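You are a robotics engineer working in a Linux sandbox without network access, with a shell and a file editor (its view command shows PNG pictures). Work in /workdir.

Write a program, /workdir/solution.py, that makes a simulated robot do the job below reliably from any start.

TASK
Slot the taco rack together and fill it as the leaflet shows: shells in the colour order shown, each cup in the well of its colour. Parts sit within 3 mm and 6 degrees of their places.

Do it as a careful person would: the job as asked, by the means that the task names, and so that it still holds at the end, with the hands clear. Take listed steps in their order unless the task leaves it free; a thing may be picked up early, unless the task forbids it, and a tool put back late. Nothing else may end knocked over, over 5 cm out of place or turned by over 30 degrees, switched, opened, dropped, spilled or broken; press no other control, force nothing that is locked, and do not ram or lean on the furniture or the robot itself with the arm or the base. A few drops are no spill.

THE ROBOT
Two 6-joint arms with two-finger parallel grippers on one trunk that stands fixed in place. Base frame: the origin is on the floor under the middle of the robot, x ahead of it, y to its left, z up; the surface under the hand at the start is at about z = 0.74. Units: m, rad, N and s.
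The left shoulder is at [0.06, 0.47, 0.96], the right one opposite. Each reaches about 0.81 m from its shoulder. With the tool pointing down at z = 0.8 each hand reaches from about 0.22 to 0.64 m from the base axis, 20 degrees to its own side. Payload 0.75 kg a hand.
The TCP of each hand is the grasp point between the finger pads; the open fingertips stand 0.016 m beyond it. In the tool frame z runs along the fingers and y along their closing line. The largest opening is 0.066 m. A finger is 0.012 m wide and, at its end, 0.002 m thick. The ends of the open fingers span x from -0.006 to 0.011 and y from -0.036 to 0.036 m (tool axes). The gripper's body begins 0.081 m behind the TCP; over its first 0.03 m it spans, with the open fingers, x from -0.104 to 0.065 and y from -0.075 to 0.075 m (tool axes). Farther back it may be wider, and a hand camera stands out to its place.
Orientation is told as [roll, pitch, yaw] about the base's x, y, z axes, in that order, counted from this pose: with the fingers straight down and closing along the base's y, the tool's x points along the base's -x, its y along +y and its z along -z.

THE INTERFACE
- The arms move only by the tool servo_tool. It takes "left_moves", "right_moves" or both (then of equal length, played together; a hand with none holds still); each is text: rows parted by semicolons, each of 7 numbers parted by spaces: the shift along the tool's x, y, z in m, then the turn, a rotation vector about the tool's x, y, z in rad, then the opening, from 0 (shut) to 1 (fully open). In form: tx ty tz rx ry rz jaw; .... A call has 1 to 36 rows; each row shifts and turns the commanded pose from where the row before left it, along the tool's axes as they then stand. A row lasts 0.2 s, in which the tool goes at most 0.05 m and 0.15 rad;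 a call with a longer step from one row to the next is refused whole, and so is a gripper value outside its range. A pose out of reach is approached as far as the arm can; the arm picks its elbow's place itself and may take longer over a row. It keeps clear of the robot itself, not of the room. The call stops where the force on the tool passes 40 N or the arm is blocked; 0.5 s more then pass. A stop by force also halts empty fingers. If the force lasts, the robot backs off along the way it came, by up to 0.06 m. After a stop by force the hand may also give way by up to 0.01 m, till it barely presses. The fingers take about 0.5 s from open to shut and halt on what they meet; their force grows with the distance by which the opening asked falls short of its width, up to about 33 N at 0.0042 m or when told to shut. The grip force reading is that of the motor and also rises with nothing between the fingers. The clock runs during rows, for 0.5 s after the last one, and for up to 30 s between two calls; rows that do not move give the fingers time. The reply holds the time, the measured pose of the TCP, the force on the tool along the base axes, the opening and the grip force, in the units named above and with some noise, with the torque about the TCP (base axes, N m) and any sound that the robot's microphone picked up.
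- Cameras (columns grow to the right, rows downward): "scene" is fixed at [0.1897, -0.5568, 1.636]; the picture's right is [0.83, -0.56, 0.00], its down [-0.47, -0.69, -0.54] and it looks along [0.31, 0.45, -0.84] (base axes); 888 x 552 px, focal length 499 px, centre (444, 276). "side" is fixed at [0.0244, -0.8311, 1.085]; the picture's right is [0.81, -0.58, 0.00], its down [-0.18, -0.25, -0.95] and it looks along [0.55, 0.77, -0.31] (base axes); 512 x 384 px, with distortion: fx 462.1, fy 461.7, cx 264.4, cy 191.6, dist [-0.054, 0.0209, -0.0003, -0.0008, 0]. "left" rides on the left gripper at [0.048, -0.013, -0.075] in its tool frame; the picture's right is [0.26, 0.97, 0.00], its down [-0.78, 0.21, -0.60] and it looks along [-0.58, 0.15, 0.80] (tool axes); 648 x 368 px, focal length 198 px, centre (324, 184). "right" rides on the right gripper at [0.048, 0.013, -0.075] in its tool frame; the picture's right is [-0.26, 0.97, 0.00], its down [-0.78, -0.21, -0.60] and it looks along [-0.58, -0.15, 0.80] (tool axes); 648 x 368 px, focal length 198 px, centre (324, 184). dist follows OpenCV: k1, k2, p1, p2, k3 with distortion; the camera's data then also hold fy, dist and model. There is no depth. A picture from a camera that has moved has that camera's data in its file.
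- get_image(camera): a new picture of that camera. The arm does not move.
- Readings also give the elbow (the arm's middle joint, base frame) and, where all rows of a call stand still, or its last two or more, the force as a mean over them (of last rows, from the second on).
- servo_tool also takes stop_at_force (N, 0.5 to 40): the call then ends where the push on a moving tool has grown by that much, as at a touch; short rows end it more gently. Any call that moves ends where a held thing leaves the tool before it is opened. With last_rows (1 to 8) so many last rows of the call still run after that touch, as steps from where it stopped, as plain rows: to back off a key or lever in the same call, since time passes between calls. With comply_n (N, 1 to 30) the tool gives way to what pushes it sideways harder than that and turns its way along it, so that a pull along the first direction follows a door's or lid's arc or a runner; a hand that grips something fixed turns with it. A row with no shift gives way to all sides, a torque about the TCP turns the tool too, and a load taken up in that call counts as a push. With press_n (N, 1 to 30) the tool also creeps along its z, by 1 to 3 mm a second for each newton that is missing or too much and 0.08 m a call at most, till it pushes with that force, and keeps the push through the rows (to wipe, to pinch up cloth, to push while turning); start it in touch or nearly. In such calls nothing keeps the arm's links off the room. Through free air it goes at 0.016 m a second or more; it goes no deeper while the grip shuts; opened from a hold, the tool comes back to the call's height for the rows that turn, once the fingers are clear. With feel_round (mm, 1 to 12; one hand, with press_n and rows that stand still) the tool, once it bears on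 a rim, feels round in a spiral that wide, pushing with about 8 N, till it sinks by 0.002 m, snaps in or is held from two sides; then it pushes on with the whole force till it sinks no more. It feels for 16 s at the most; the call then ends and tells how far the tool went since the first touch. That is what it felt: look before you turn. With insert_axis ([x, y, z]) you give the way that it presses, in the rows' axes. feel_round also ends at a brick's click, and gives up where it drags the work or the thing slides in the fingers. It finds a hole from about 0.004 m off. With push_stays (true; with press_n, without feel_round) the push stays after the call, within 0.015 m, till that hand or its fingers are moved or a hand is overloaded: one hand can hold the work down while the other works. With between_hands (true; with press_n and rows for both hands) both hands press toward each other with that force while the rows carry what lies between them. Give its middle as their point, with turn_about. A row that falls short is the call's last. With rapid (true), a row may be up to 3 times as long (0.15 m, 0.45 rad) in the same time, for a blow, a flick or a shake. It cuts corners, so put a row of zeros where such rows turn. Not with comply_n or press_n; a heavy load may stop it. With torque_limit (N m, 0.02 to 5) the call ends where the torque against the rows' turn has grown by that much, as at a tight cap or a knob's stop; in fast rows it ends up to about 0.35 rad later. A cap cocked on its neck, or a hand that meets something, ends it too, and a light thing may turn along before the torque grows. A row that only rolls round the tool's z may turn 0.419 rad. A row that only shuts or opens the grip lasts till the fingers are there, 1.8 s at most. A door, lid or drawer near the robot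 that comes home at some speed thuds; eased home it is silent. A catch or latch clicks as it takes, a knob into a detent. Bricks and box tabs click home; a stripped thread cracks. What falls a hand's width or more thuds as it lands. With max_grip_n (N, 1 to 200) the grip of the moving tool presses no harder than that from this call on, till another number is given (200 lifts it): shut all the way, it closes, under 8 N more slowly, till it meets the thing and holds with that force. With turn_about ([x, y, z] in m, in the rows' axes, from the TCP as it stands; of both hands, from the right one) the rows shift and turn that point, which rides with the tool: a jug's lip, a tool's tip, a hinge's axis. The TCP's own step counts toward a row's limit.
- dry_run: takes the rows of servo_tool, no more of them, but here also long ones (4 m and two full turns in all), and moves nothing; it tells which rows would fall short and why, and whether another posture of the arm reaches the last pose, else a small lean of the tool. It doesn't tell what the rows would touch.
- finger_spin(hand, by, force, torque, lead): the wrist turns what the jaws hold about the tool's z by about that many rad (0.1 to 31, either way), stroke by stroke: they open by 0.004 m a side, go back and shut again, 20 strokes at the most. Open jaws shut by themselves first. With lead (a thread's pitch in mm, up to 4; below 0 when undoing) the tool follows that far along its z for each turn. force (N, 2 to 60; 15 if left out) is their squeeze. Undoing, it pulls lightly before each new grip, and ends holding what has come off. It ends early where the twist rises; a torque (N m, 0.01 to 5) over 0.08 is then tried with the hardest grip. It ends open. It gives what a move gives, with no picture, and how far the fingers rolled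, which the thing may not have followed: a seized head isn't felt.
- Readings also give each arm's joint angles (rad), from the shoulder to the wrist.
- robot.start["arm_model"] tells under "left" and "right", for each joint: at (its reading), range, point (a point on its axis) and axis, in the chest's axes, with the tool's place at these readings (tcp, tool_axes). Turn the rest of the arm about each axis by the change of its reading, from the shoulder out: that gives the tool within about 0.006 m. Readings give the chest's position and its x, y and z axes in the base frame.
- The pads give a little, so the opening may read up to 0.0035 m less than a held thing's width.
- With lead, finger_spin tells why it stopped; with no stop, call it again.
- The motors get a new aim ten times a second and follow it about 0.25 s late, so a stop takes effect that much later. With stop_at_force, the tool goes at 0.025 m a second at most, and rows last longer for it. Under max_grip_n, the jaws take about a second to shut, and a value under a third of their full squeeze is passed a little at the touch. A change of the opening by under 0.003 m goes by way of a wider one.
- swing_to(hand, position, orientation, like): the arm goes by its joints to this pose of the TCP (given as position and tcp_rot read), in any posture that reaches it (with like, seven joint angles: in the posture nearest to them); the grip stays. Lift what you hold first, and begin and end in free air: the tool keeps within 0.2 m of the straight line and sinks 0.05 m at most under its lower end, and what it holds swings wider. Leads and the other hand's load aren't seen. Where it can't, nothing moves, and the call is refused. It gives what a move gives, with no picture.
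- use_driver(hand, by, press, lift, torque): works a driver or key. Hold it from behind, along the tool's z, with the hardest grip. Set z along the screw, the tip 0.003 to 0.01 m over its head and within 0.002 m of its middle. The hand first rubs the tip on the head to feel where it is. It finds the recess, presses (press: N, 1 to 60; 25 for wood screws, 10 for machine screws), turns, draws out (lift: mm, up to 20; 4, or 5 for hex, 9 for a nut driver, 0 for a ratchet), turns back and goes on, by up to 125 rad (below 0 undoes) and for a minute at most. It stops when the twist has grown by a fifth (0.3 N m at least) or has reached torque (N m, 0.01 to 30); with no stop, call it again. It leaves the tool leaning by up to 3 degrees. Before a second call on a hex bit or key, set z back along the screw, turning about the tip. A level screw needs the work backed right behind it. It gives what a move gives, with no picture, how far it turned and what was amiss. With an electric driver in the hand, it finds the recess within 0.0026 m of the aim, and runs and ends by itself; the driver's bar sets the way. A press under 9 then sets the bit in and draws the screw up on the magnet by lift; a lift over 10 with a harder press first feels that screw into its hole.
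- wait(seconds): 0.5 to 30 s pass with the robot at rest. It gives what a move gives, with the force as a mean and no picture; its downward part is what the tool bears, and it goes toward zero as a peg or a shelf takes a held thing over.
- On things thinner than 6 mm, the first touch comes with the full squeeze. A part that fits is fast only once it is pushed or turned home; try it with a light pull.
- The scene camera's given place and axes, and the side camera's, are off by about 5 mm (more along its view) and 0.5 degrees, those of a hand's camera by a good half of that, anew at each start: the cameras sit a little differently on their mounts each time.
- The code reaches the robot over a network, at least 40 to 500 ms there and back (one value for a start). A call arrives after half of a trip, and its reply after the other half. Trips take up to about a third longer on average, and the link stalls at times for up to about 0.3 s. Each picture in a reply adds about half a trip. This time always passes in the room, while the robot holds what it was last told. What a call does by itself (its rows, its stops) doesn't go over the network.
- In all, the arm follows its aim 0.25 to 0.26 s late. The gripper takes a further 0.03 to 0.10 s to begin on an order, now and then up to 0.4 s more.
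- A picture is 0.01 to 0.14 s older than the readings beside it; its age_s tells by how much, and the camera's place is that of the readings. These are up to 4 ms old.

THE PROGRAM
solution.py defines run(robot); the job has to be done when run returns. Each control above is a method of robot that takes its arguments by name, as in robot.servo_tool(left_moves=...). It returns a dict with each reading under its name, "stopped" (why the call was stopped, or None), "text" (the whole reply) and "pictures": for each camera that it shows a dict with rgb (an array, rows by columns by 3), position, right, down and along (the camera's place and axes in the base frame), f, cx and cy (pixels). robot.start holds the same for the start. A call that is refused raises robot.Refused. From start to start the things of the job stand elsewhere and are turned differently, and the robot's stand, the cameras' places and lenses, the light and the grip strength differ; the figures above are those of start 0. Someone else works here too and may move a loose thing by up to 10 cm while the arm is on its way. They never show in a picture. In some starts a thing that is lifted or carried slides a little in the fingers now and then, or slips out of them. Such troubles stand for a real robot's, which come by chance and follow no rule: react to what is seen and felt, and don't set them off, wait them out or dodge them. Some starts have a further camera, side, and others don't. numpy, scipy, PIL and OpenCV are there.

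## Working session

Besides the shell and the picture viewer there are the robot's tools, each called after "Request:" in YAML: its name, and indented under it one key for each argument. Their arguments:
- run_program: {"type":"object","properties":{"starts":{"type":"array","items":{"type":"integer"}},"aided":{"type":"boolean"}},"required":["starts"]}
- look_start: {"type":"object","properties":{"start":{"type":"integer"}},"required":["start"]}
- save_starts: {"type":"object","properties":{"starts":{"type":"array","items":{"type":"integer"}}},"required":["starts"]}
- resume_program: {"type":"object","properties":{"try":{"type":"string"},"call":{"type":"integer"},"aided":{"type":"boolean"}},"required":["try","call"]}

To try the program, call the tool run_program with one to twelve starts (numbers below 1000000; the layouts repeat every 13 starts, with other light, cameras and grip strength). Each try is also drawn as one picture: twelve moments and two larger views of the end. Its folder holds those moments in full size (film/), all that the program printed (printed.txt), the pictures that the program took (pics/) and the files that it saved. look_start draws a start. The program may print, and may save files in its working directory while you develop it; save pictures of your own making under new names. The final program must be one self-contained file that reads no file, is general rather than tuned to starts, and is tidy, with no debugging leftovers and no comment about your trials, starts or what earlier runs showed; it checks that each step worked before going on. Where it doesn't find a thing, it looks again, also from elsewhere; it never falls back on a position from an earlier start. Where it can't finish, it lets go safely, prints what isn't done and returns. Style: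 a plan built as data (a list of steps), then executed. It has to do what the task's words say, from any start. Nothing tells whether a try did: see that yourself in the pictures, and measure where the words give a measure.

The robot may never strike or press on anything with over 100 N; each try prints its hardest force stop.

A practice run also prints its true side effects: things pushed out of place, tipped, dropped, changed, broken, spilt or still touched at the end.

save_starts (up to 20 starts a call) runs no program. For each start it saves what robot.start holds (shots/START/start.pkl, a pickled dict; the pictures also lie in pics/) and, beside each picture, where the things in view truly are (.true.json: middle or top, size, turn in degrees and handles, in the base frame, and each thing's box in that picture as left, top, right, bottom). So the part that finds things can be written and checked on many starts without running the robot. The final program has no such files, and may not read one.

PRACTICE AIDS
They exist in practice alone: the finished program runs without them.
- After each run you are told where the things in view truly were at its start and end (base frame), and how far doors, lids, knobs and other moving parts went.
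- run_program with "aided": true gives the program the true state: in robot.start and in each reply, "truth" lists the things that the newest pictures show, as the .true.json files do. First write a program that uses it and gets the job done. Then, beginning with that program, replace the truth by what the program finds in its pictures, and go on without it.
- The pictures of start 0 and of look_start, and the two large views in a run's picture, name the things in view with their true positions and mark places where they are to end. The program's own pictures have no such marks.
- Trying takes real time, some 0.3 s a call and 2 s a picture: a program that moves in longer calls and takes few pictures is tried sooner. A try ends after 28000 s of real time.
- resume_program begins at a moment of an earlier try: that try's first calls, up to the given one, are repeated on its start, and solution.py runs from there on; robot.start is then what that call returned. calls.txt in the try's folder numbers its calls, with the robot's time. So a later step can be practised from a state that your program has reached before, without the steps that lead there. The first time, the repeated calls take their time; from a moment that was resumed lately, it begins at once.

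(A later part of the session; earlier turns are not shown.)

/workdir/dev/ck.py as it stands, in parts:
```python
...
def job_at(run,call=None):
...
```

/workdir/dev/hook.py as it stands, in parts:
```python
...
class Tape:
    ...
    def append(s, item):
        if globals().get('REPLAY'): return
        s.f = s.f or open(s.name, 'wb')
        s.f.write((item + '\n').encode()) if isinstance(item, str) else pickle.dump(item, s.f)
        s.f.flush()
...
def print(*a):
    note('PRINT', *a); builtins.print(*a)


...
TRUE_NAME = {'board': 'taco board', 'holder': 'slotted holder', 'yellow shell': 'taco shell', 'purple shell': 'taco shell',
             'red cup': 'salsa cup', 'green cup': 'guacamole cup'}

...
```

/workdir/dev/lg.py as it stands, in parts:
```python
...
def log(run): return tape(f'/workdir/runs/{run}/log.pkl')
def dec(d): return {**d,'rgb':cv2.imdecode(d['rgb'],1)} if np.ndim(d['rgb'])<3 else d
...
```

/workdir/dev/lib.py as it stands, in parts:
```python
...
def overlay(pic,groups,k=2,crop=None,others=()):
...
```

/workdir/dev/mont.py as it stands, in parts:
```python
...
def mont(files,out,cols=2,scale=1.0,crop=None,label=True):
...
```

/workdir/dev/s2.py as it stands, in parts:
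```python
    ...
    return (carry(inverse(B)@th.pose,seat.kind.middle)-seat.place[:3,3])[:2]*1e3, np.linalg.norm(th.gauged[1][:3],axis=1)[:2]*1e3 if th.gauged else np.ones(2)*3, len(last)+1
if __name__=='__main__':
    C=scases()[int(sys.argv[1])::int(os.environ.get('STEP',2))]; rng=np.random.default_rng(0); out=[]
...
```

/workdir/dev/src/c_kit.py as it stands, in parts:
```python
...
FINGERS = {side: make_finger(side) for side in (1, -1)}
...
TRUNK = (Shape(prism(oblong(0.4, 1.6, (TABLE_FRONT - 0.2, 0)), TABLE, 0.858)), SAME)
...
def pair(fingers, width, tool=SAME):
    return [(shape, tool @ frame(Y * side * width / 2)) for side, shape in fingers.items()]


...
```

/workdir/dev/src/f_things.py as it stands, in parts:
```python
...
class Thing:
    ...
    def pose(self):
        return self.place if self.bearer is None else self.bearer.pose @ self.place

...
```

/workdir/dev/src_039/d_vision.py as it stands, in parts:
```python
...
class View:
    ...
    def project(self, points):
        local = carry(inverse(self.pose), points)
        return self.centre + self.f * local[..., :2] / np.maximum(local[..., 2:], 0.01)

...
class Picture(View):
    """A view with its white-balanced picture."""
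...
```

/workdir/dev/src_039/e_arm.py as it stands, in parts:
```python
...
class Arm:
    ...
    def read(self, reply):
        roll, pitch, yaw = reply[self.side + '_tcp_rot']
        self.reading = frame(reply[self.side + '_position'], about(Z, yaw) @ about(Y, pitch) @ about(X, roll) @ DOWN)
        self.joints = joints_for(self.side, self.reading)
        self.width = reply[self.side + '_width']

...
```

```bash
cd /workdir; cat dev/of.py; cat dev/up.py; sed -n 1,400p dev/src/d_vision.py
```

```text
"""offline helpers on saved pictures"""
import glob,json,sys,pickle,time
exec(''.join(open(f).read() for f in sorted(glob.glob((globals().get('SRC') or '/workdir/dev/src')+'/*.py'))))
np.set_printoptions(linewidth=200,suppress=True,precision=2)
def load(f):
    j=json.load(open(f[:-4]+'.json')); j['rgb']=cv2.imread(f)[...,::-1].copy(); return j
class R0:
    blank = dict(rgb=np.zeros((4, 4, 3), np.uint8), f=1, cx=1, cy=1, position=Z, right=X, down=Y, along=Z)
    start={'pictures': {}}
for c in ('scene','left','right'): R0.start['pictures'][c]=R0.blank
for s in SHOULDERS: R0.start.update({s + '_position': X, s + '_tcp_rot': X, s + '_width': 0})
def scene(f):
    d=load(f); p=camera_pose(d); return Picture(d,p,Picture(d,p).table_gain())
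def draw(pic,bodies,name,scale=1,crop=None,base=None):
    im=np.clip((pic.rgb if base is None else base)*255,0,255).astype(np.uint8)
    im=cv2.cvtColor(im,cv2.COLOR_GRAY2BGR) if im.ndim==2 else im[...,::-1].copy()
    im=cv2.resize(im,None,fx=scale,fy=scale,interpolation=cv2.INTER_CUBIC)
    for k,(sh,po) in enumerate(bodies):
        m=visible_marks(pic,[(sh,SAME)],po,pitch=2)
        for u in pic.project(carry(po,m.point)): cv2.circle(im,tuple(int(v) for v in u*scale),1 if scale>2 else 0,[(255,255,0),(0,255,0),(255,0,255),(0,255,255)][k%4],-1)
    if crop: im=im[crop[1]*scale:crop[3]*scale,crop[0]*scale:crop[2]*scale]
    if name: cv2.imwrite(name,im)
    return im
exec(open('/workdir/dev/ck.py').read()); exec(open('/workdir/dev/lg.py').read().split('\n',1)[1])
t0=time.time(); D=[]
for f in sorted(glob.glob('/workdir/runs/03[2-7]*/views.pkl'))[::-1]:
    if time.time()-t0>75: break
    run=f.split('/')[-2]
    try: V=views(run); L=log(run)
    except Exception as e: continue
    last=-9
    for v in V:
        n,p=v['things'][v['thing']]
        if v['tag']!='sight' or 'cup' not in n or v['call']-last<6: continue
        last=v['call']; job=Job(R0)
        for t,(_,q) in zip(job.things,v['things']): t.place,t.bearer,t.lost=q,None,False
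        th=job.things[v['thing']]; pic=vp(L,v)
        r=[max([m for m,_ in job.finds_near(pic,th,k)],default=0) for k in th.kind.postures]
        D.append(r); print(run[-3:],n[0],'%.2f'%pic.range_to(p),np.round(r,2),'!'*int(r[0]<max(r[1:])+.04),end=' | ',flush=True)
D=np.array(D); print('\n',len(D),np.percentile(D[:,0]-D[:,1:].max(1),[0,10,50]))


# ---------------------------------------------------------------- pictures

TABLE_COLOUR = np.array([1.2, 1.0, 0.69])
# hue, its tolerance in degrees, and the saturations at which a tone begins and is certain
TONES = {'red': (0, 14, 0.15, 0.3), 'green': (115, 45, 0.1, 0.25), 'yellow': (42, 10, 0.55, 0.68),
         'orange': (17, 10, 0.55, 0.7), 'brick': (9, 12, 0.46, 0.58), 'wood': (21, 9, 0.1, 0.2),
         'table': (37, 10, 0.1, 0.2)}


def ramp(value, low, high):
    return np.clip((value - low) / (high - low), 0, 1)


def lookup(image, pixels):
    """The image's values at pixel positions of any array shape."""
    grid = (pixels - 0.5).astype(np.float32).reshape(len(pixels), -1, 2)
    values = cv2.remap(image, grid, None, cv2.INTER_LINEAR, borderMode=cv2.BORDER_REPLICATE)
    return values.reshape(pixels.shape[:-1] + image.shape[2:])


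def camera_pose(data):
    axes = np.array([data['right'], data['down'], data['along']]).T
    u, _, v = np.linalg.svd(axes)
    return frame(data['position'], u @ v)


class View:
    """A camera's pose and lens, and what may hide things from it."""

    def __init__(self, pose, f, centre, size, blockers=()):
        self.pose, self.f, self.centre, self.size, self.blockers = pose, f, centre, size, list(blockers)
        self.slack = np.zeros((6, 0))

    def tie_to(self, pose, slack):
        """Note that the view is placed by a body whose pose in it may be off by the slack."""
        self.slack = passed_on(slack, pose, SAME)

    def slack_at(self, pose):
        return passed_on(self.slack, SAME, pose)

    def project(self, points):
        local = carry(inverse(self.pose), points)
        return self.centre + self.f * local[..., :2] / np.maximum(local[..., 2:], 0.01)

    def frames(self, pixels, margin=0):
        return ((pixels > margin) & (pixels < self.size - margin)).all(-1)

    def shows(self, points, others=()):
        inside = self.frames(self.project(points), 4) & ((points - self.pose[:3, 3]) @ self.pose[:3, 2] > 0.02)
        inside[inside] = ~hidden(self.pose[:3, 3], points[inside], self.blockers + list(others))
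        return inside

    def range_to(self, pose):
        return norm(pose[:3, 3] - self.pose[:3, 3])


class Picture(View):
    """A view with its white-balanced picture."""

    def __init__(self, data, pose, gain=(1, 1, 1), blockers=()):
        rgb = np.asarray(data['rgb'])
        super().__init__(pose, data['f'], np.array([data['cx'], data['cy']]), np.array(rgb.shape[1::-1]), blockers)
        if 'dist' in data:
            lens = [np.array([[self.f, 0, data['cx']], [0, fy, data['cy']], [0, 0, 1]])
                    for fy in (data.get('fy', self.f), self.f)]
            rgb = cv2.undistort(rgb, lens[0], np.asarray(data['dist'], float), None, lens[1])
        rgb = rgb.astype(np.float32) / 255
        burnt = ramp(rgb.max(2, keepdims=True), 0.88, 0.98)
        self.rgb = rgb * (burnt + (1 - burnt) * np.float32(gain))
        self.maps = {}

    def table_gain(self):
        """The white balance that gives the table top its known colour."""
        spots = at_height(grid((0.22, 0.62), (-0.5, 0.45), 0.01), TABLE)
        colours = lookup(self.rgb, self.project(spots[self.shows(spots)]))
        colours = colours[(colours[:, 0] > 1.2 * colours[:, 2]) & (colours[:, 1] > 0.2) & (colours.max(1) < 0.9)]
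        if len(colours) < 50:
            return np.ones(3)
        return TABLE_COLOUR / np.median(colours / colours[:, 1:2], 0)

    def tone(self, name, blur=0):
        """How much each pixel is of the named colour, from 0 to 1."""
        if (name, blur) not in self.maps:
            self.maps[name, blur] = cv2.GaussianBlur(self.tone(name), (0, 0), blur) if blur else self.classify(name)
        return self.maps[name, blur]

    def classify(self, name):
        if 'planes' not in self.maps:
            smooth = cv2.GaussianBlur(self.rgb, (0, 0), 0.7)
            self.maps['planes'] = cv2.split(smooth) + cv2.split(cv2.cvtColor(smooth, cv2.COLOR_RGB2HSV))
        red, green, blue, hue, saturation, value = self.maps['planes']
        if name == 'dark':
            around = cv2.morphologyEx(value, cv2.MORPH_CLOSE, np.ones((17, 17)))
            return ramp(1 - value / (around + 0.01), 0.15, 0.45)
        if name == 'grey':
            grey = ramp(abs(red - blue) / (red + green + blue + 0.1), 0.11, 0.06) * ramp(value, 0.7, 0.5)
            return np.maximum(grey, ramp(value / np.percentile(value, 85), 0.6, 0.45).astype(np.float32))
        if name == 'salsa':
            return np.maximum(self.tone('red'), self.tone('brick'))
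        if name == 'paper':
            return ramp(saturation, 0.32, 0.22) * ramp(value / np.median(value), 0.5, 0.7)
        if name == 'teal':
            return ramp((green - red) / (green + 0.03), 0.02, 0.13) * ramp((blue - red) / (green + 0.03), -0.27, -0.12)
        if name == 'purple':
            return (ramp((blue - green) / (green + 0.03), -0.04, 0.05) * ramp((red - green) / (green + 0.03), 0, 0.1)
                    * ramp(red / (blue + 0.01), 1.5, 1.25))
        middle, tolerance, faint, full = TONES[name]
        return (ramp(abs(wrap(hue - middle, 360)), 1.3 * tolerance, 0.7 * tolerance)
                * ramp(saturation, faint, full) * ramp(saturation * value, 0.02, 0.045)).astype(np.float32)


# ---------------------------------------------------------------- fitting shapes to pictures

GROWTH = (-0.3, 0.4)
SHAPE_ERROR = 0.8 * MM

Marks = namedtuple('Marks', 'point along out tone outline solid')
Fit = namedtuple('Fit', 'pose support count slack')


def visible_marks(picture, parts, pose, others=(), pitch=3.0):
    """The marks of a rigid group of parts, (shape, place in the group), that the picture should show."""
    bodies = [(shape, pose @ place) for shape, place in parts]
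    found = []
    eye = picture.pose[:3, 3]
    for (shape, place), (_, body) in zip(parts, bodies):
        sight = carry(inverse(body), eye) - shape.point
        left, right = (sight * shape.left).sum(1) > 0, (sight * shape.right).sum(1) > 0
        index = np.flatnonzero((left != right) | (left & shape.crease))
        points = carry(body, shape.point[index])
        lengths = np.linalg.norm(picture.project(carry(body, shape.point[index] + shape.along[index]))
                                 - picture.project(points), axis=1)
        keep = np.diff(np.floor(np.cumsum(np.minimum(lengths / pitch, 1))), prepend=0) > 0
        keep[keep] = picture.shows(points[keep], bodies + list(others))
        alike = [other for other in (*bodies, *others) if other[0].colour == shape.colour and other[1] is not body]
        if shape.colour and alike:
            keep[keep] = ~hidden(eye, 3 * carry(body, (shape.point + MM * shape.out)[index[keep]]) - 2 * eye, alike)
        index = index[keep]
        found.append((carry(place, shape.point[index]), unit(shape.along[index]) @ place[:3, :3].T,
                      shape.out[index] @ place[:3, :3].T, shape.tone[index],
                      (left != right)[index] | shape.painted[index], ~shape.painted[index]))
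    return Marks(*(np.concatenate(column) for column in zip(*found)))


def cast(picture, marks, pose):
    """Where the marks fall in the picture, and their outward normals there."""
    pixels = picture.project(carry(pose, marks.point))
    along = unit(picture.project(carry(pose, marks.point + 0.2 * MM * marks.along)) - pixels)
    normals = along[:, ::-1] * [1, -1]
    out = picture.project(carry(pose, marks.point + 0.2 * MM * marks.out)) - pixels
    return pixels, normals * np.where((normals * out).sum(1, keepdims=True) < 0, -1, 1)


def contrast(picture, marks, pixels, normals, reach):
    """How much more each outline mark has its colour just inside than just outside; pixels may hold many guesses."""
    scores = np.zeros(pixels.shape[:-1])
    for name in set(marks.tone[marks.outline]):
        chosen = marks.outline & (marks.tone == name)
        image, at, step = picture.tone(name, reach * 0.6), pixels[..., chosen, :], normals[chosen] * reach
        inner, outer = lookup(image, at - step), lookup(image, at + step)
        scores[..., chosen] = inner - outer if name != 'dark' else lookup(image, at) - lookup(image, at + 3 * step)
    return scores * picture.frames(pixels)


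def search(picture, parts, pose, slack, others=(), rng=None, reaches=(6, 5, 4, 3, 2, 2, 1.5, 1.5)):
    """A rough fit by colour: guesses drawn within the slack close in on the best outline."""
    rng, slack = rng or np.random.default_rng(0), slack_of(slack @ slack.T)
    mean, spread = np.zeros(6), np.eye(6)
    for reach in reaches:
        here = nudged(pose, slack @ mean)
        marks = visible_marks(picture, parts, here, others, pitch=6.0)
        if marks.outline.sum() < 5:
            return here
        guesses = mean + rng.standard_normal((500, len(mean))) @ spread.T
        steps = guesses @ slack.T
        offsets = marks.point @ pose[:3, :3].T
        angles = np.linalg.norm(steps[:, 3:], axis=1)[:, None, None] + 1e-9
        axes = steps[:, None, 3:] / angles
        swing = np.cross(axes, offsets)
        points = offsets + np.sin(angles) * swing + (1 - np.cos(angles)) * np.cross(axes, swing)
        pixels = picture.project(points + pose[:3, 3] + steps[:, None, :3])
        scores = contrast(picture, marks, pixels, cast(picture, marks, here)[1], reach).sum(1) / marks.outline.sum()
        best = guesses[np.argsort(0.004 * (guesses ** 2).sum(1) - scores)[:25]]
        mean = best[:10].mean(0)
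        spread = np.linalg.cholesky(np.cov(best.T) * 1.2 + 0.15 * spread @ spread.T)
    return nudged(pose, slack @ mean)


def edge_offsets(picture, marks, pixels, normals, reach):
    """How far along its normal each mark's edge lies in the picture, and how clear it is."""
    offsets = np.arange(-reach - 2, reach + 2.1, 0.5)
    line = pixels[:, None] + normals[:, None] * offsets[:, None]
    across = normals[:, None, ::-1] * [1, -1]
    colour = sum(lookup(picture.rgb, line + across * k) for k in (-1, 0, 1)) / 3
    slope = colour[:, 2:] - colour[:, :-2]
    shading = (slope * unit(colour[:, 1:-1] + 0.01)).sum(2)
    strength = np.sqrt(np.maximum(6 * (slope ** 2).sum(2) - 5.8 * shading ** 2, 0))
    strength /= colour.mean((1, 2))[:, None] + 0.1
    favour = np.ones_like(strength)
    for name in set(marks.tone[marks.outline]):
        chosen = marks.outline & (marks.tone == name)
        tone = lookup(picture.tone(name), line[chosen])
        drop = np.pad(tone[:, :-6] - tone[:, 6:], ((0, 0), (2, 2)), 'edge')
        favour[chosen] = (0.3 + ramp(drop, -0.1, 0.6)) * ((shading[chosen] > 0) if name == 'dark' else drop > -0.2)
    peaks = (strength[:, 1:-1] >= strength[:, :-2]) & (strength[:, 1:-1] > strength[:, 2:])
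    score = (np.sqrt(strength) * favour)[:, 1:-1] * peaks * np.exp(-0.5 * (offsets[2:-2] / reach) ** 2)
    rows, best = np.arange(len(pixels)), score.argmax(1) + 1
    before, peak, after = (strength[rows, best + k] for k in (-1, 0, 1))
    shift = np.clip(0.25 * (before - after) / np.minimum(before - 2 * peak + after, -1e-6), -0.3, 0.3)
    return offsets[best + 1] + shift, ramp(peak, 0.015, 0.08) * np.minimum(favour[rows, best], 1) * peaks[rows, best - 1]


def coloured(picture, marks, pixels, normals):
    """Which marks have their colour close inside them."""
    found = np.ones(len(pixels), bool)
    for name in set(marks.tone) - {'dark'}:
        chosen = marks.tone == name
        inside = pixels[chosen, None] - normals[chosen, None] * np.array([[1], [2.5], [5]])
        found[chosen] = lookup(picture.tone(name), inside).max(1) > 0.15
    return found


def leverage(view, marks, pose):
    """For each mark: how many pixels a step of the pose moves it across its edge, and how far it can be trusted.

    Blur and glare eat into a silhouette, so a seventh unknown tells by how many pixels it has grown.
    """
    pixels, normals = cast(view, marks, pose)
    points = carry(pose, marks.point)
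    depths = (points - view.pose[:3, 3]) @ view.pose[:3, 2]
    pull = np.c_[normals * view.f, -(normals * (pixels - view.centre)).sum(1)] / depths[:, None]
    pull = pull @ view.pose[:3, :3].T
    trust = np.where(marks.outline, 1, 0.3) / (1 + (SHAPE_ERROR * np.linalg.norm(pull, axis=1)) ** 2 * marks.solid)
    return np.c_[pull, np.cross(points - pose[:3, 3], pull), marks.outline & marks.solid], trust


def stiffness_of(slack):
    """How firmly a prior holds the seven unknowns of a fit."""
    stiffness = np.eye(7) / GROWTH[1] ** 2
    stiffness[:6, :6] = firmness_of(slack)
    return stiffness


def refine(picture, parts, prior, slack, start=None, others=(), reaches=(5, 4, 3, 2, 2, 1.5)):
    """A fine fit to the picture's edges; the prior pose may be off by the columns of slack."""
    pose, growth, stiffness = prior if start is None else start, GROWTH[0], stiffness_of(slack)
    for reach in reaches:
        marks = visible_marks(picture, parts, pose, others)
        if len(marks.point) < 8:
            return Fit(pose, 0.0, 0, slack)
        slopes, sureness = leverage(picture, marks, pose)
        offsets, weights = edge_offsets(picture, marks, *cast(picture, marks, pose), reach)
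        step, scale = np.r_[np.zeros(6), growth], max(0.5, reach / 3)
        for _ in range(4):
            trust = sureness * weights / (1 + ((offsets - slopes @ step) / scale) ** 2) ** 2
            normal = (slopes.T * trust) @ slopes + stiffness
            step = np.linalg.solve(normal, slopes.T @ (trust * offsets) + stiffness @ np.r_[gap(pose, prior), GROWTH[0]])
        pose, growth = nudged(pose, step[:6]), step[6]
    agrees = (abs(offsets - slopes @ step) < 1.0) & (weights > 0.2) & coloured(picture, marks, *cast(picture, marks, pose))
    agrees = agrees[marks.outline]
    support = float(agrees.mean()) if len(agrees) else 0.0
    return Fit(pose, support, int(agrees.sum()), slack_of(np.linalg.inv(normal)[:6, :6]))


def foresee(view, shape, pose, slack, others):
    """The fit that a picture of the view would give."""
    marks = visible_marks(view, [(shape, SAME)], pose, others, pitch=6.0)
    if len(marks.point) < 8:
        return Fit(pose, 0.0, 0, slack)
    slopes, trust = leverage(view, marks, pose)
    return Fit(pose, 1.0, len(trust), slack_of(np.linalg.inv((slopes.T * trust) @ slopes + stiffness_of(slack))[:6, :6]))


def weighed(view, prior, slack, fit):
    """A thing's own share of a fit, of which the rest is put down to the slack in the view's place."""
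    spread = slack @ slack.T
    share = spread @ firmness_of(np.c_[slack, view.slack_at(prior)])
    left = slack_of(spread - share @ spread + share @ fit.slack @ (share @ fit.slack).T)
    return fit._replace(pose=nudged(prior, share @ gap(prior, fit.pose)), slack=left)


def fused(estimates):
    """The pose and the slack that several estimates, each a pose and a slack, give together."""
    first = estimates[0][0]
    spread = np.linalg.inv(sum(firmness_of(slack) for _, slack in estimates))
    return nudged(first, spread @ sum(firmness_of(slack) @ gap(first, pose) for pose, slack in estimates)), slack_of(spread)


def narrowing(reach):
    """The reaches, in pixels, of the rounds of a fit."""
    return (*range(reach, 2, -1), 2.5, 2, 2, 1.5, 1.5)


def locate(picture, parts, prior, slack, others=(), reach=3):
    """The best of several fits near a prior pose: one from there, with a reach in pixels, and two from searches."""
    rng = np.random.default_rng(0)
    fits = [refine(picture, parts, prior, slack, None, others, narrowing(reach))]
    fits += [refine(picture, parts, prior, slack, search(picture, parts, prior, slack, others, rng), others, narrowing(3))
             for _ in range(2)]
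    return max(fits, key=lambda fit: fit.count * fit.support)


def clipped(polygon, near=0.015):
    """What is left of a polygon, in a camera's frame, ahead of that camera."""
    kept = []
    for a, b in zip(polygon, np.roll(polygon, -1, 0)):
        if a[2] > near:
            kept.append(a)
        if (a[2] > near) != (b[2] > near):
            kept.append(a + (b - a) * (near - a[2]) / (b[2] - a[2]))
    return np.array(kept)


def silhouette(view, bodies):
    mask = np.zeros(view.size[::-1], np.uint8)
    for shape, pose in bodies:
        triangles = carry(inverse(view.pose) @ pose, shape.triangles)
        ahead = (triangles[..., 2] > 0.015).sum(1)
        for polygon in [*triangles[ahead == 3], *map(clipped, triangles[ahead % 3 > 0])]:
            pixels = view.centre + view.f * polygon[:, :2] / polygon[:, 2:]
            cv2.fillConvexPoly(mask, np.round((pixels - 0.5) * 4).astype(np.int32), 1, shift=2)
    return mask


def likeness(picture, parts, pose, others=()):
    """How well the parts' colours fill their silhouette and end there, from 0 to 1; what is hidden doesn't count."""
    whole = silhouette(picture, [(shape, pose @ place) for shape, place in parts if len(shape.tone)])
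    tone = np.max([picture.tone(name) for shape, _ in parts for name in set(shape.tone) - {'dark'}], axis=0)
    nearer = [body for body in others if picture.range_to(body[1]) < picture.range_to(pose) and body[0] is not BOARD]
    plain = [(shape, pose @ place) for shape, place in parts if not len(shape.tone)]
    shown = silhouette(picture, picture.blockers + nearer + plain) == 0
    rim = max(2, int(0.12 * np.sqrt(whole.sum())))
    around = cv2.dilate(whole, np.ones((2 * rim + 1,) * 2)) > whole
    inside = tone[shown & (whole > 0)]
    return float(inside.sum() / (len(inside) + tone[shown & around].sum() + 0.15 * whole.sum() + 1))


def rough_guesses(picture, parts, rest, period, key, region):
    """Scored poses of the parts in one rest, with their key point wherever the region shows its colour."""
    tone, point = key
    bare = View(picture.pose, picture.f, picture.centre, picture.size)
    seeds = at_height(region, carry(rest, point)[2])
    pixels = picture.project(seeds)
    seeds = seeds[(lookup(picture.tone(tone, 1.0), pixels) > 0.25) & picture.frames(pixels)]
    cells = np.unique(np.floor(seeds / 0.1), axis=0, return_inverse=True)[1].ravel()
    for cell in set(cells):
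        middle = seeds[cells == cell].mean(0)
        shifts = seeds[cells == cell] - middle
        reach = float(np.clip(np.round(4 * MM * picture.f / norm(middle - picture.pose[:3, 3])), 2, 7))
        for yaw in np.arange(*period, 0.012 / max(shape.radius for shape, _ in parts)):
            pose = flat(0, 0, 0, yaw) @ rest
            pose[:3, 3] += middle - carry(pose, point)
            marks = visible_marks(bare, parts, pose, pitch=2 * reach)
            if marks.outline.sum() >= 8:
                pixels = picture.project(carry(pose, marks.point) + shifts[:, None])
                scores = contrast(picture, marks, pixels, cast(picture, marks, pose)[1], reach).sum(1)
                yield scores.max() / (marks.outline.sum() + 5), frame(shifts[scores.argmax()]) @ pose


def spot(picture, parts, rests, key, region, others=(), most=5):
    """(merit, pose) of the likeliest places of the parts in a region, each in one of the rests (pose, yaw range)."""
    guesses = [guess for rest, period in rests for guess in rough_guesses(picture, parts, rest, period, key, region)]
    found, tried = [], []
    for score, pose in sorted(guesses, key=lambda guess: -guess[0]):
        if len(found) == most or score < 0.05:
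            break
        if all(norm(pose[:3, 3] - other[:3, 3]) > 0.03 or abs(pose[:3, 2] @ other[:3, 2]) < 0.9 for other in tried):
            tried.append(pose)
            slack = freedom(pose, frame(pose[:3, 3]), [5 * MM, 5 * MM, 2 * MM, 0.3 * DEG, 0.3 * DEG, 5 * DEG])
            rough = search(picture, parts, pose, slack, others, reaches=(3, 2, 2, 1.5, 1.5))
            fit = refine(picture, parts, pose, slack, rough, others, reaches=(2, 2, 1.5))
            found.append((np.sqrt(fit.support * likeness(picture, parts, fit.pose, others)), fit.pose))
    return found
```

```bash
cd /workdir; for s in 220 222 225 227 231 236; do echo == $s; grep "EXAMINED" runs/042_start$s/notes.txt | cut -c1-120; done; ls runs/042_start236/pics | head -60
```

```text
== 220
[61 203s] EXAMINED upturned red cup [41.1  0.1] 0.27 T[-4 -1 -6] y0 t73
[68 231s] EXAMINED toppled red cup [41.   0.3] -162.33 T[ 6 -2  2] y76 t73
== 222
[65 217s] EXAMINED toppled green cup [ 48.  -27.1] 81.94 T[-2  0  2] y-88 t72
== 225
[65 212s] EXAMINED upturned green cup [36.6  8.9] -0.20 T[-12 -20  -6] y0 t72
[72 238s] EXAMINED upturned green cup [38.2  9.1] -0.19 T[  4 -18  -6] y0 t72
== 227
[65 235s] EXAMINED toppled red cup [40.6 28.4] -145.22 T[-5  3  2] y-69 t73
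== 231
[73 228s] EXAMINED upturned green cup [ 49.2 -29.5] 0.21 T[12 -4 -6] y0 t73
[80 254s] EXAMINED toppled green cup [ 47.8 -28.4] 10.32 T[-1  7  2] y19 t73
[88 280s] EXAMINED toppled green cup [ 47.7 -27.7] 22.49 T[ 3 14  2] y31 t73
[96 307s] EXAMINED toppled green cup [ 47.7 -27.6] 22.53 T[ 4 15  2] y32 t73
[104 332s] EXAMINED upturned green cup [ 49.1 -29.3] 0.22 T[11 -3 -6] y0 t73
== 236
[65 217s] EXAMINED upturned red cup [ 48.1 -14.9] -0.11 T[ 5 -5 -6] y-0 t72
[76 257s] EXAMINED red cup [ 47.6 -14.2] -0.35 T[ 0  2 -6] y-0 t72
000_left.json
000_left.png
000_right.json
000_right.png
000_scene.json
000_scene.png
000_side.json
000_side.png
003_scene.json
003_scene.png
007_left.json
007_left.png
009_left.json
009_left.png
012_left.json
012_left.png
015_left.json
015_left.png
017_left.json
017_left.png
020_left.json
020_left.png
022_left.json
022_left.png
028_right.json
028_right.png
030_right.json
030_right.png
033_right.json
033_right.png
037_right.json
037_right.png
040_right.json
040_right.png
043_right.json
043_right.png
047_right.json
047_right.png
050_scene.json
050_scene.png
051_scene.json
051_scene.png
055_scene.json
055_scene.png
058_right.json
058_right.png
060_right.json
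060_right.png
067_right.json
067_right.png
081_right.json
081_right.png
083_right.json
083_right.png
086_scene.json
086_scene.png
089_scene.json
089_scene.png
092_right.json
092_right.png
```

```bash
cd /workdir/dev; cat ck.py; cat lg.py; cat > tq.py <<'EOF'
exec(open('/workdir/dev/ck.py').read()); exec(open('/workdir/dev/lg.py').read().split('\n',1)[1])
import re
out=[]
for s in (220,222,225,227,231,236):
    run='042_start%d'%s; L=log(run)
    calls=sorted({int(m) for m in re.findall(r'^\[(\d+) \d+s\]   cand upturned',open('/workdir/runs/%s/notes.txt'%run).read(),re.M)})
    print(s,calls,[list(L[c][2]['pictures']) for c in calls])
EOF
python tq.py
```

```text
exec(open('/workdir/dev/tp.py').read().split("if __name__")[0])
class R0:
    blank = dict(rgb=np.zeros((4, 4, 3), np.uint8), f=1, cx=1, cy=1, position=Z, right=X, down=Y, along=Z)
    start={'pictures': {c: None for c in ('scene', 'left', 'right')}}
for c in R0.start['pictures']: R0.start['pictures'][c]=R0.blank
for s in SHOULDERS: R0.start.update({s + '_position': X, s + '_tcp_rot': X, s + '_width': 0})
def job_at(run,call=None):
    C=pickle.load(open(f'/workdir/runs/{run}/checks.pkl','rb')); call=max(c for c in C if call is None or c<=call); d=pickle.loads(C[call]); job=Job(R0)
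    ref = lambda b: None if b is None else job.arms[b] if isinstance(b, str) else job.things[b]
    for s, a in job.arms.items():
        vars(a).update(d['arms'][s]); a.lens = View(SAME, *d['lens'][s])
    for t, (p, b, l) in zip(job.things, d['things']): t.place, t.bearer, t.lost = p, ref(b), l
    job.scene_pose, job.filled = d['scene_pose'], {k: ref(t) for k, t in d['filled'].items()}
    print('ck',call,d['step']); return job
exec(open('/workdir/dev/lib.py').read())
def tape(path):
    f,out=open(path,'rb'),[]
    while f.peek(1): out.append(pickle.load(f))
    return out[0] if len(out)==1 and isinstance(out[0],list) else out
def log(run): return tape(f'/workdir/runs/{run}/log.pkl')
def dec(d): return {**d,'rgb':cv2.imdecode(d['rgb'],1)} if np.ndim(d['rgb'])<3 else d
NAMED = {'f1': FINGERS[1], 'f-1': FINGERS[-1], 'palm': PALM, 'wrist': WRIST, 'link': LINK, 'trunk': TRUNK[0]}
KINDS={k.name:k for k in globals().copy().values() if isinstance(k,Kind)}
def views(run): return tape(f'/workdir/runs/{run}/views.pkl')
def vp(L,v): return Picture(dec(L[v['call']][2]['pictures'][v['camera']]),v['pose'],v['gain'],[(NAMED[k],p) for k,p in v['blockers']])
def vdraw(L,v,k=1.0,crop=None):
    p=vp(L,v); B=[(KINDS[n].shape,q) for n,q in v['things']]
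    im=overlay(p,[([(B[v['thing']][0],I4)],B[v['thing']][1],(0,255,0)),([(BOARD,I4)],B[0][1],(255,0,255))],k,crop,B)
    cv2.putText(im,'%d %s %s'%(v['call'],v['camera'],v['tag']),(3,14),0,.5,(0,255,255),1); return im
def raw(L,c):
    (cam,d),=L[c][2]['pictures'].items(); im=dec(d)['rgb'][...,::-1].copy(); cv2.putText(im,'%d %s'%(c,cam),(3,14),0,.5,(0,255,255),1); return im
def zoom(L,v,size=(430,300),margin=1.25):
    p=vp(L,v); n,q=v['things'][v['thing']]; px=p.project(carry(q,KINDS[n].shape.corners)); px=np.clip(px,0,p.size); c=(px.min(0)+px.max(0))/2
    k=min(np.array(size)/(np.ptp(px,axis=0)*margin+20)); h=np.array(size)/k/2; c=np.clip(c,np.minimum(h,p.size/2),np.maximum(p.size-h,p.size/2)); lo=np.maximum(c-h,0); im=vdraw(L,v,k,(*lo,*(c+h)))
    out=np.zeros((size[1],size[0],3),np.uint8); im=im[:size[1],:size[0]]; out[:im.shape[0],:im.shape[1]]=im; return out
def sheet(run,calls,cols=3,**k):
    L=log(run); V=views(run); mont([zoom(L,[v for v in V if v['call']==c][-1],**k) for c in calls],'/workdir/dev/v/a.png',cols)
220 [59, 61, 63, 65, 68] [['left'], ['left'], ['scene'], ['left'], ['left']]
222 [62, 65] [['right'], ['right']]
225 [63, 65, 67, 69, 72, 77] [['left'], ['left'], ['scene'], ['left'], ['left'], ['left']]
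227 [62, 65] [['left'], ['left']]
231 [51, 70, 73, 75, 77, 80, 85, 88, 93, 96, 101, 104] [['scene'], ['right'], ['right'], ['scene'], ['right'], ['right'], ['right'], ['right'], ['right'], ['right'], ['right'], ['right']]
236 [63, 65, 67, 70, 73, 76] [['right'], ['right'], ['scene'], ['scene'], ['right'], ['right']]
```

```bash
cd /workdir/dev; sed -n 150,300p src/e_arm.py; sed -n 1,60p lib.py | head -80
```

```text
    def read(self, reply):
        roll, pitch, yaw = reply[self.side + '_tcp_rot']
        self.reading = frame(reply[self.side + '_position'], about(Z, yaw) @ about(Y, pitch) @ about(X, roll) @ DOWN)
        self.joints = joints_for(self.side, self.reading)
        self.width = reply[self.side + '_width']

    def lose_track(self):
        """Go on from the measured pose, where the robot's commanded pose isn't known."""
        self.aim, self.goal, self.passed, self.on_track = self.reading, self.pose, self.joints, False

    def swing(self, pose):
        """Go to a pose by the joints, through free air; the commanded pose is known again after that."""
        joints = joints_for(self.side, pose) - self.offsets
        aim = tool_at(self.side, joints + lag(joints, 0))
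        orientation = Rotation.from_matrix(aim[:3, :3] @ DOWN).as_euler('xyz')
        posture = np.insert(joints * (-self.sign, 1, 1, -self.sign, 1, -self.sign), 2, 0)
        self.read(self.robot.swing_to(hand=self.side, position=aim[:3, 3].tolist(), orientation=orientation.tolist(),
                                      like=posture.tolist()))
        self.aim, self.goal, self.passed, self.bias, self.on_track = aim, pose, joints, np.zeros(6), True

    @property
    def pose(self):
        return tool_at(self.side, self.joints + self.offsets)

    @property
    def bodies(self):
        upper, fore, tool = links_at(self.side, self.joints + self.offsets)
        return [(LINK, upper), (LINK, fore)] + hand_bodies(self.width, tool)

    def send(self, aims):
        """Command the poses, one a row, and take the readings after them."""
        rows, last = [], self.aim
        for aim in aims:
            step = gap(last, aim)
            count = int(np.ceil(max(norm(step[:3]) / 0.048, norm(step[3:]) / 0.145, 1e-9)))
            for _ in range(count):
                local = (step.reshape(2, 3) @ last[:3, :3]).ravel() / count
                last = nudged(last, step / count)
                rows.append((' '.join(f'{value:.6f}' for value in (*local, self.jaw)), last))
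        for first in range(0, len(rows), 36):
            texts, poses = zip(*rows[first:first + 36])
            reply = self.robot.servo_tool(**{self.side + '_moves': ';'.join(texts)})
            self.read(reply)
            self.aim = poses[-1]
            if reply['stopped'] or 'out of reach' in reply['text']:
                self.lose_track()
                raise Trouble(f'the {self.side} arm stopped: {reply["stopped"] or "out of reach"}')

    def follow(self, poses):
        """Go through the poses, leading each joint by its lag."""
        if np.isinf(strain(self.side, np.array(poses[-1:]), spare=1)).any() or not smooth(self.side, poses):
            raise Trouble(f'the {self.side} arm cannot reach there')
        aims = []
        for pose in poses:
            wanted = joints_for(self.side, nudged(pose, self.bias)) - self.offsets
            moves = abs(wanted - self.passed) > 1.5e-3
            self.way = np.where(moves, np.sign(wanted - self.passed), self.way)
            self.passed = np.where(moves, wanted, self.passed)
            aims.append(tool_at(self.side, wanted + lag(wanted, self.way)))
        self.goal = poses[-1]
        self.send(aims)

    def shift(self, pose, pace=0.02):
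        self.follow(line(self.goal, pose, pace))

    def settle(self, pose, tolerance, tries=5):
        """Bring the hand within the tolerance of a pose in free air, each joint set to carry on downward."""
        joints = joints_for(self.side, pose)
        wind_up = WIND_UP * np.where(joints_for(self.side, raised(pose, -0.01)) - joints < -1.5e-3, -1, 1)
        run_in = [tool_at(self.side, joints - wind_up * share) for share in (1, 1, 0.6, 0.3, 0.1, 0)]
        for attempt in range(tries):
            self.follow(line(self.goal, run_in[0], 0.012)[:-1] + run_in)
            miss = gap(self.pose, pose)
            if max(norm(miss[:3] * (1, 1, 0.4)), norm(miss[3:] * (0.05, 0.05, 0.12))) < tolerance * (1 + attempt / 5):
                return
            self.bias = np.clip(self.bias + (0.8 if attempt == 0 else 0.55) * miss, -BIAS_LIMITS, BIAS_LIMITS)

    def relax(self):
        """Stop pushing sideways on what the hand touches, and press down on it only lightly."""
        pose = raised(self.pose, -1.5 * MM)
        self.passed = joints_for(self.side, nudged(pose, self.bias)) - self.offsets
        self.follow([pose])

    def set_jaws(self, width, wait=True):
        self.jaw = float(np.clip(width / OPEN, 0, 1))
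        if wait:
            self.send([self.aim] * 2)

    def close_to(self, width):
        """Shut the jaws, or bring them to rest at about a width: they move in steps, so none must be left to take."""
        for _ in range(4):
            self.set_jaws(width)
            if not 0 < width < OPEN or -0.05 * MM < width - self.width < 0.35 * MM:
                return
            if abs(width - self.width) > MM:
                break
            width = self.width + 0.15 * MM
        raise Trouble(f'the {self.side} jaws do not come to rest')

    def view_from(self, tool):
        return View(tool @ self.mount, self.lens.f, self.lens.centre, self.lens.size, [*pair(FINGERS, OPEN, tool), TRUNK])

    def look(self):
        reply = self.robot.get_image(camera=self.side)
        data, camera = reply['pictures'][self.side], self.pose @ self.mount
        blockers = [*pair(FINGERS, self.width, self.pose), TRUNK]
        if self.gain is None:
            self.gain = Picture(data, camera, blockers=blockers).table_gain()
        return Picture(data, camera, self.gain, blockers)

    def wobble(self, pose, scale=1.0):
        """How far a pose that this hand's camera sees may be off through the hand's own pose."""
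        return freedom(pose, self.pose, [0.7 * MM] * 3 + [0.25 * DEG] * 3) * scale


def find_mount(side, pictures, widths):
    """Where a camera truly sits on its hand, from the fingers in its pictures; also the share of edges that agree."""
    drawn_at, fits = drawn_mount(side), []
    shifts = np.array(list(itertools.product(np.arange(-11, 11.1) * MM, repeat=3)))
    scores = -0.002 * (shifts ** 2).sum(1) / (3 * MM) ** 2
    for picture, width in zip(pictures, widths):
        picture.pose, picture.blockers = drawn_at, []
        marks = visible_marks(picture, pair(FINGER_EDGES, width), SAME, pitch=8.0)
        pixels, normals = picture.project(marks.point + shifts[:, None]), cast(picture, marks, SAME)[1]
        scores += contrast(picture, marks, pixels, normals, 3).mean(1) / len(pictures)
    for shift in shifts[np.argsort(-scores)[:8]]:
        pose, rough, slack, supports = SAME, frame(shift), freedom(SAME, drawn_at, [3 * MM] * 3 + [0.25 * DEG] * 3), []
        for picture, width in zip(pictures, widths):
            fit = refine(picture, pair(FINGER_EDGES, width), pose, slack, rough)
            pose, rough, slack = fit.pose, fit.pose, fit.slack
            supports.append(fit.support)
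        fits.append((inverse(pose) @ drawn_at, np.mean(supports)))
    return max(fits, key=lambda fit: fit[1])


def find_offsets(sightings, board):
    """The offsets of both arms' joint readings, the board's pose, and the misfit of each sighting of it.

    A sighting holds the side, the joint readings and the board's pose in the tool frame.
    """
    def unpack(values):
        offsets = dict(zip(SHOULDERS, values[:12].reshape(2, 6) * OFFSET_SIZES))
        return offsets, nudged(board, np.r_[values[12:14] * 12 * MM, 0, 0, 0, values[14] * 2 * DEG])

    def misfits(values):
        offsets, pose = unpack(values)
        return np.array([gap(tool_at(side, joints + offsets[side]), pose @ inverse(seen))
                         for side, joints, seen in sightings]) / ([0.6 * MM] * 3 + [0.2 * DEG] * 3)

    values = least_squares(lambda v: np.r_[misfits(v).ravel(), v], np.zeros(15), loss='soft_l1').x
    return (*unpack(values), np.sqrt((misfits(values) ** 2).mean(1)))
import glob,pickle,sys,time,json
sys.path.insert(0,'/workdir/dev')
for _f in sorted(glob.glob('/workdir/dev/src/*.py')): exec(compile(open(_f).read(),_f,'exec'))
from mont import mont
np.set_printoptions(linewidth=220,suppress=True,precision=2)
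from scipy.spatial.transform import Rotation as Rot
def rpy(a): return Rot.from_euler('xyz',a).as_matrix()@np.diag([-1.,1,-1])
def overlay(pic,groups,k=2,crop=None,others=()):
    im=(np.clip(pic.rgb[...,::-1],0,1)**0.8*255).astype(np.uint8)
    im=cv2.resize(im,None,fx=k,fy=k,interpolation=cv2.INTER_CUBIC)
    for parts,pose,col in groups:
        m=visible_marks(pic,parts,pose,others)
        if len(m.point)==0: continue
        px,n=cast(pic,m,pose)
        for p,o in zip(px,m.outline): cv2.circle(im,(int((p[0]*k-.5)*16),int((p[1]*k-.5)*16)),12 if o else 8,col if o else (255,255,0),-1,cv2.LINE_AA,4)
    if crop is not None: im=im[int(crop[1]*k):int(crop[3]*k),int(crop[0]*k):int(crop[2]*k)]
    return im
def mount_of(start,h):
    m=start['arm_model'][h]; u,_,v=np.linalg.svd(np.array(m['tool_axes']).T)
    return inverse(frame(start[h+'_position'],u@v))@camera_pose(start['pictures'][h])
def fingers(tool,w): return [(FINGERS[s],tool@frame((0,s*w/2,0))) for s in(1,-1)]
def tpose(t):
    n=t['name']; y=t['yaw']*DEG+(np.pi/2 if n in('cross foot','taco shell','slotted holder') else 0)
    return flat(t['centre'][0],t['centre'][1],t['foot_top_z'][0],y)
I4=np.eye(4)
def vpic(v): return Picture(v['data'],v['cam'],v['gain'],pair(FINGERS,v['width'],v['tool']))
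from scipy.spatial import cKDTree
def shapefit(make,x0,views,psig,iters=(4,3,2,2,1.5,1.5),sig=2.0):
    """views: list of [pic,prior,slack,others,pose]"""
    x=np.array(x0,float); n=len(x)
    for reach in iters:
        sh=make(x); pert=[make(x+0.1*e) for e in np.eye(n)]; H=np.eye(n)/sig**2; g=(np.array(x0)-x)/sig**2; sup=[]
        for v in views:
            pic,prior,sl,others,pose=v
            f=refine(pic,[(sh,I4)],prior,sl,pose,others,(reach,reach)); v[4]=pose=f.pose; sup.append(f.support)
            m=visible_marks(pic,[(sh,I4)],pose,others,1.5)
            if len(m.point)<8: continue
            A,o,w=edge_terms(pic,m,pose,reach); w=w/(1+(o/max(.6,reach/2.5))**2)**2
            J=[]
            for p in pert:
                k=cKDTree(np.c_[p.point,p.out*.002]).query(np.c_[m.point,m.out*.002])[1]; d=p.point[k]-m.point; t=unit(p.along[k]); d-=t*(d*t).sum(1,keepdims=True)
                J.append(((d@pose[:3,:3].T)*A[:,:3]).sum(1)/0.1)
            J=np.array(J).T; B=A@sl; K=np.linalg.inv((B.T*w)@B+np.eye(sl.shape[1])); C=(J.T*w)@B
            u=np.linalg.lstsq(sl,gap(pose,prior),rcond=None)[0]
            H+=(J.T*w)@J-C@K@C.T; g+=J.T@(w*o)-C@K@(B.T@(w*o)+u)
        x=x+np.linalg.solve(H,g); print(reach,x.round(2),'sup %.2f'%np.mean(sup))
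    print('sd',np.sqrt(np.diag(np.linalg.inv(H))))
    return x
def scat(series,title='',size=(420,300),xr=None,yr=None):
    """series: list of (x,y,bgr,radius)"""
    im=np.full((size[1],size[0],3),255,np.uint8)
    xs=np.concatenate([np.ravel(s[0]) for s in series]); ys=np.concatenate([np.ravel(s[1]) for s in series])
    xr=xr or (xs.min(),xs.max()+1e-9); yr=yr or (ys.min(),ys.max()+1e-9)
    P=lambda x,y:(int(40+(x-xr[0])/(xr[1]-xr[0])*(size[0]-50)),int(size[1]-20-(y-yr[0])/(yr[1]-yr[0])*(size[1]-40)))
    for y in np.linspace(*yr,7): cv2.line(im,P(xr[0],y),P(xr[1],y),(215,215,215)); cv2.putText(im,'%.3g'%y,(0,P(0,y)[1]),0,.35,(0,0,0))
    for x in np.linspace(*xr,5): cv2.putText(im,'%.3g'%x,(P(x,0)[0]-12,size[1]-4),0,.35,(0,0,0))
    for x,y,c,r in series:
        for a,b in zip(np.ravel(x),np.ravel(y)): cv2.circle(im,P(a,b),abs(r),c,-1 if r>0 else 1,cv2.LINE_AA)
    cv2.putText(im,title,(45,12),0,.45,(0,0,0)); return im
def truth_of(n):
```

```bash
cd /workdir/dev; export OMP_NUM_THREADS=1 OPENBLAS_NUM_THREADS=1; cat > tq.py <<'EOF'
exec(open('/workdir/dev/ck.py').read()); exec(open('/workdir/dev/lg.py').read().split('\n',1)[1])
import re
def hand_picture(job,L,c):
    (cam,d),=L[c][2]['pictures'].items(); arm=job.arms[cam]
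    r=next(L[k][2] for k in range(c,0,-1) if cam+'_tcp_rot' in L[k][2]); arm.read(r)
    return Picture(dec(d),arm.pose@arm.mount,arm.gain,[*pair(FINGERS,arm.width,arm.pose),TRUNK])
def cases():
  for s in (220,222,225,227,231,236):
    run='042_start%d'%s; L=log(run); job=job_at(run); txt=open('/workdir/runs/%s/notes.txt'%run).read()
    for c,col in sorted({(int(m),col) for m,col in re.findall(r'^\[(\d+) \d+s\]   cand upturned (\w+)',txt,re.M)}):
        if 'scene' in L[c][2]['pictures']: continue
        t=[t for t in L[c][2]['truth'] if t['name']==('salsa cup' if col=='red' else 'guacamole cup')][0]
        yield s,c,col,job,hand_picture(job,L,c),t
if __name__=='__main__' and len(sys.argv)>1 and sys.argv[1]=='show':
    ims=[]
    for s,c,col,job,p,t in cases():
        u=p.project(np.array([t['centre']]))[0]; print(s,c,t['centre'],t['yaw'],t['tilt'])
        im=overlay(p,[],3,(max(u[0]-45,0),max(u[1]-45,0),max(u[0]-45,0)+90,max(u[1]-45,0)+90)); o=np.zeros((270,270,3),np.uint8); o[:im.shape[0],:im.shape[1]]=im[:270,:270]
        cv2.putText(o,'%d %d'%(s,c),(3,14),0,.5,(255,255,255),1); ims.append(o)
    mont(ims,'/workdir/dev/v/a.png',6)
EOF
python tq.py show
```

```text
ck 61 stock
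220 59 [0.415, 0.002, 0.766] -58.0 73
220 61 [0.415, 0.002, 0.766] -58.0 73
220 65 [0.415, 0.002, 0.766] -58.0 73
220 68 [0.415, 0.002, 0.766] -58.0 73
ck 38 tip
222 62 [0.481, -0.268, 0.766] -10.0 72
222 65 [0.481, -0.268, 0.766] -10.0 72
ck 65 stock
225 63 [0.378, 0.109, 0.766] -43.0 72
225 65 [0.378, 0.109, 0.766] -43.0 72
225 69 [0.378, 0.109, 0.766] -43.0 72
225 72 [0.378, 0.109, 0.766] -43.0 72
225 77 [0.378, 0.109, 0.766] -43.0 72
ck 37 tip
227 62 [0.4, 0.283, 0.766] -76.0 73
227 65 [0.4, 0.283, 0.766] -76.0 73
ck 99 stock
231 70 [0.48, -0.291, 0.766] 171.0 73
231 73 [0.48, -0.291, 0.766] 171.0 73
231 77 [0.48, -0.291, 0.766] 171.0 73
231 80 [0.48, -0.291, 0.766] 171.0 73
231 85 [0.48, -0.291, 0.766] 171.0 73
231 88 [0.48, -0.291, 0.766] 171.0 73
231 93 [0.48, -0.291, 0.766] 171.0 73
231 96 [0.48, -0.291, 0.766] 171.0 73
231 101 [0.48, -0.291, 0.766] 171.0 73
231 104 [0.48, -0.291, 0.766] 171.0 73
ck 76 away
236 63 [0.476, -0.144, 0.766] 57.0 72
236 65 [0.476, -0.144, 0.766] 57.0 72
236 73 [0.476, -0.144, 0.766] 57.0 72
236 76 [0.476, -0.144, 0.766] 57.0 72
```

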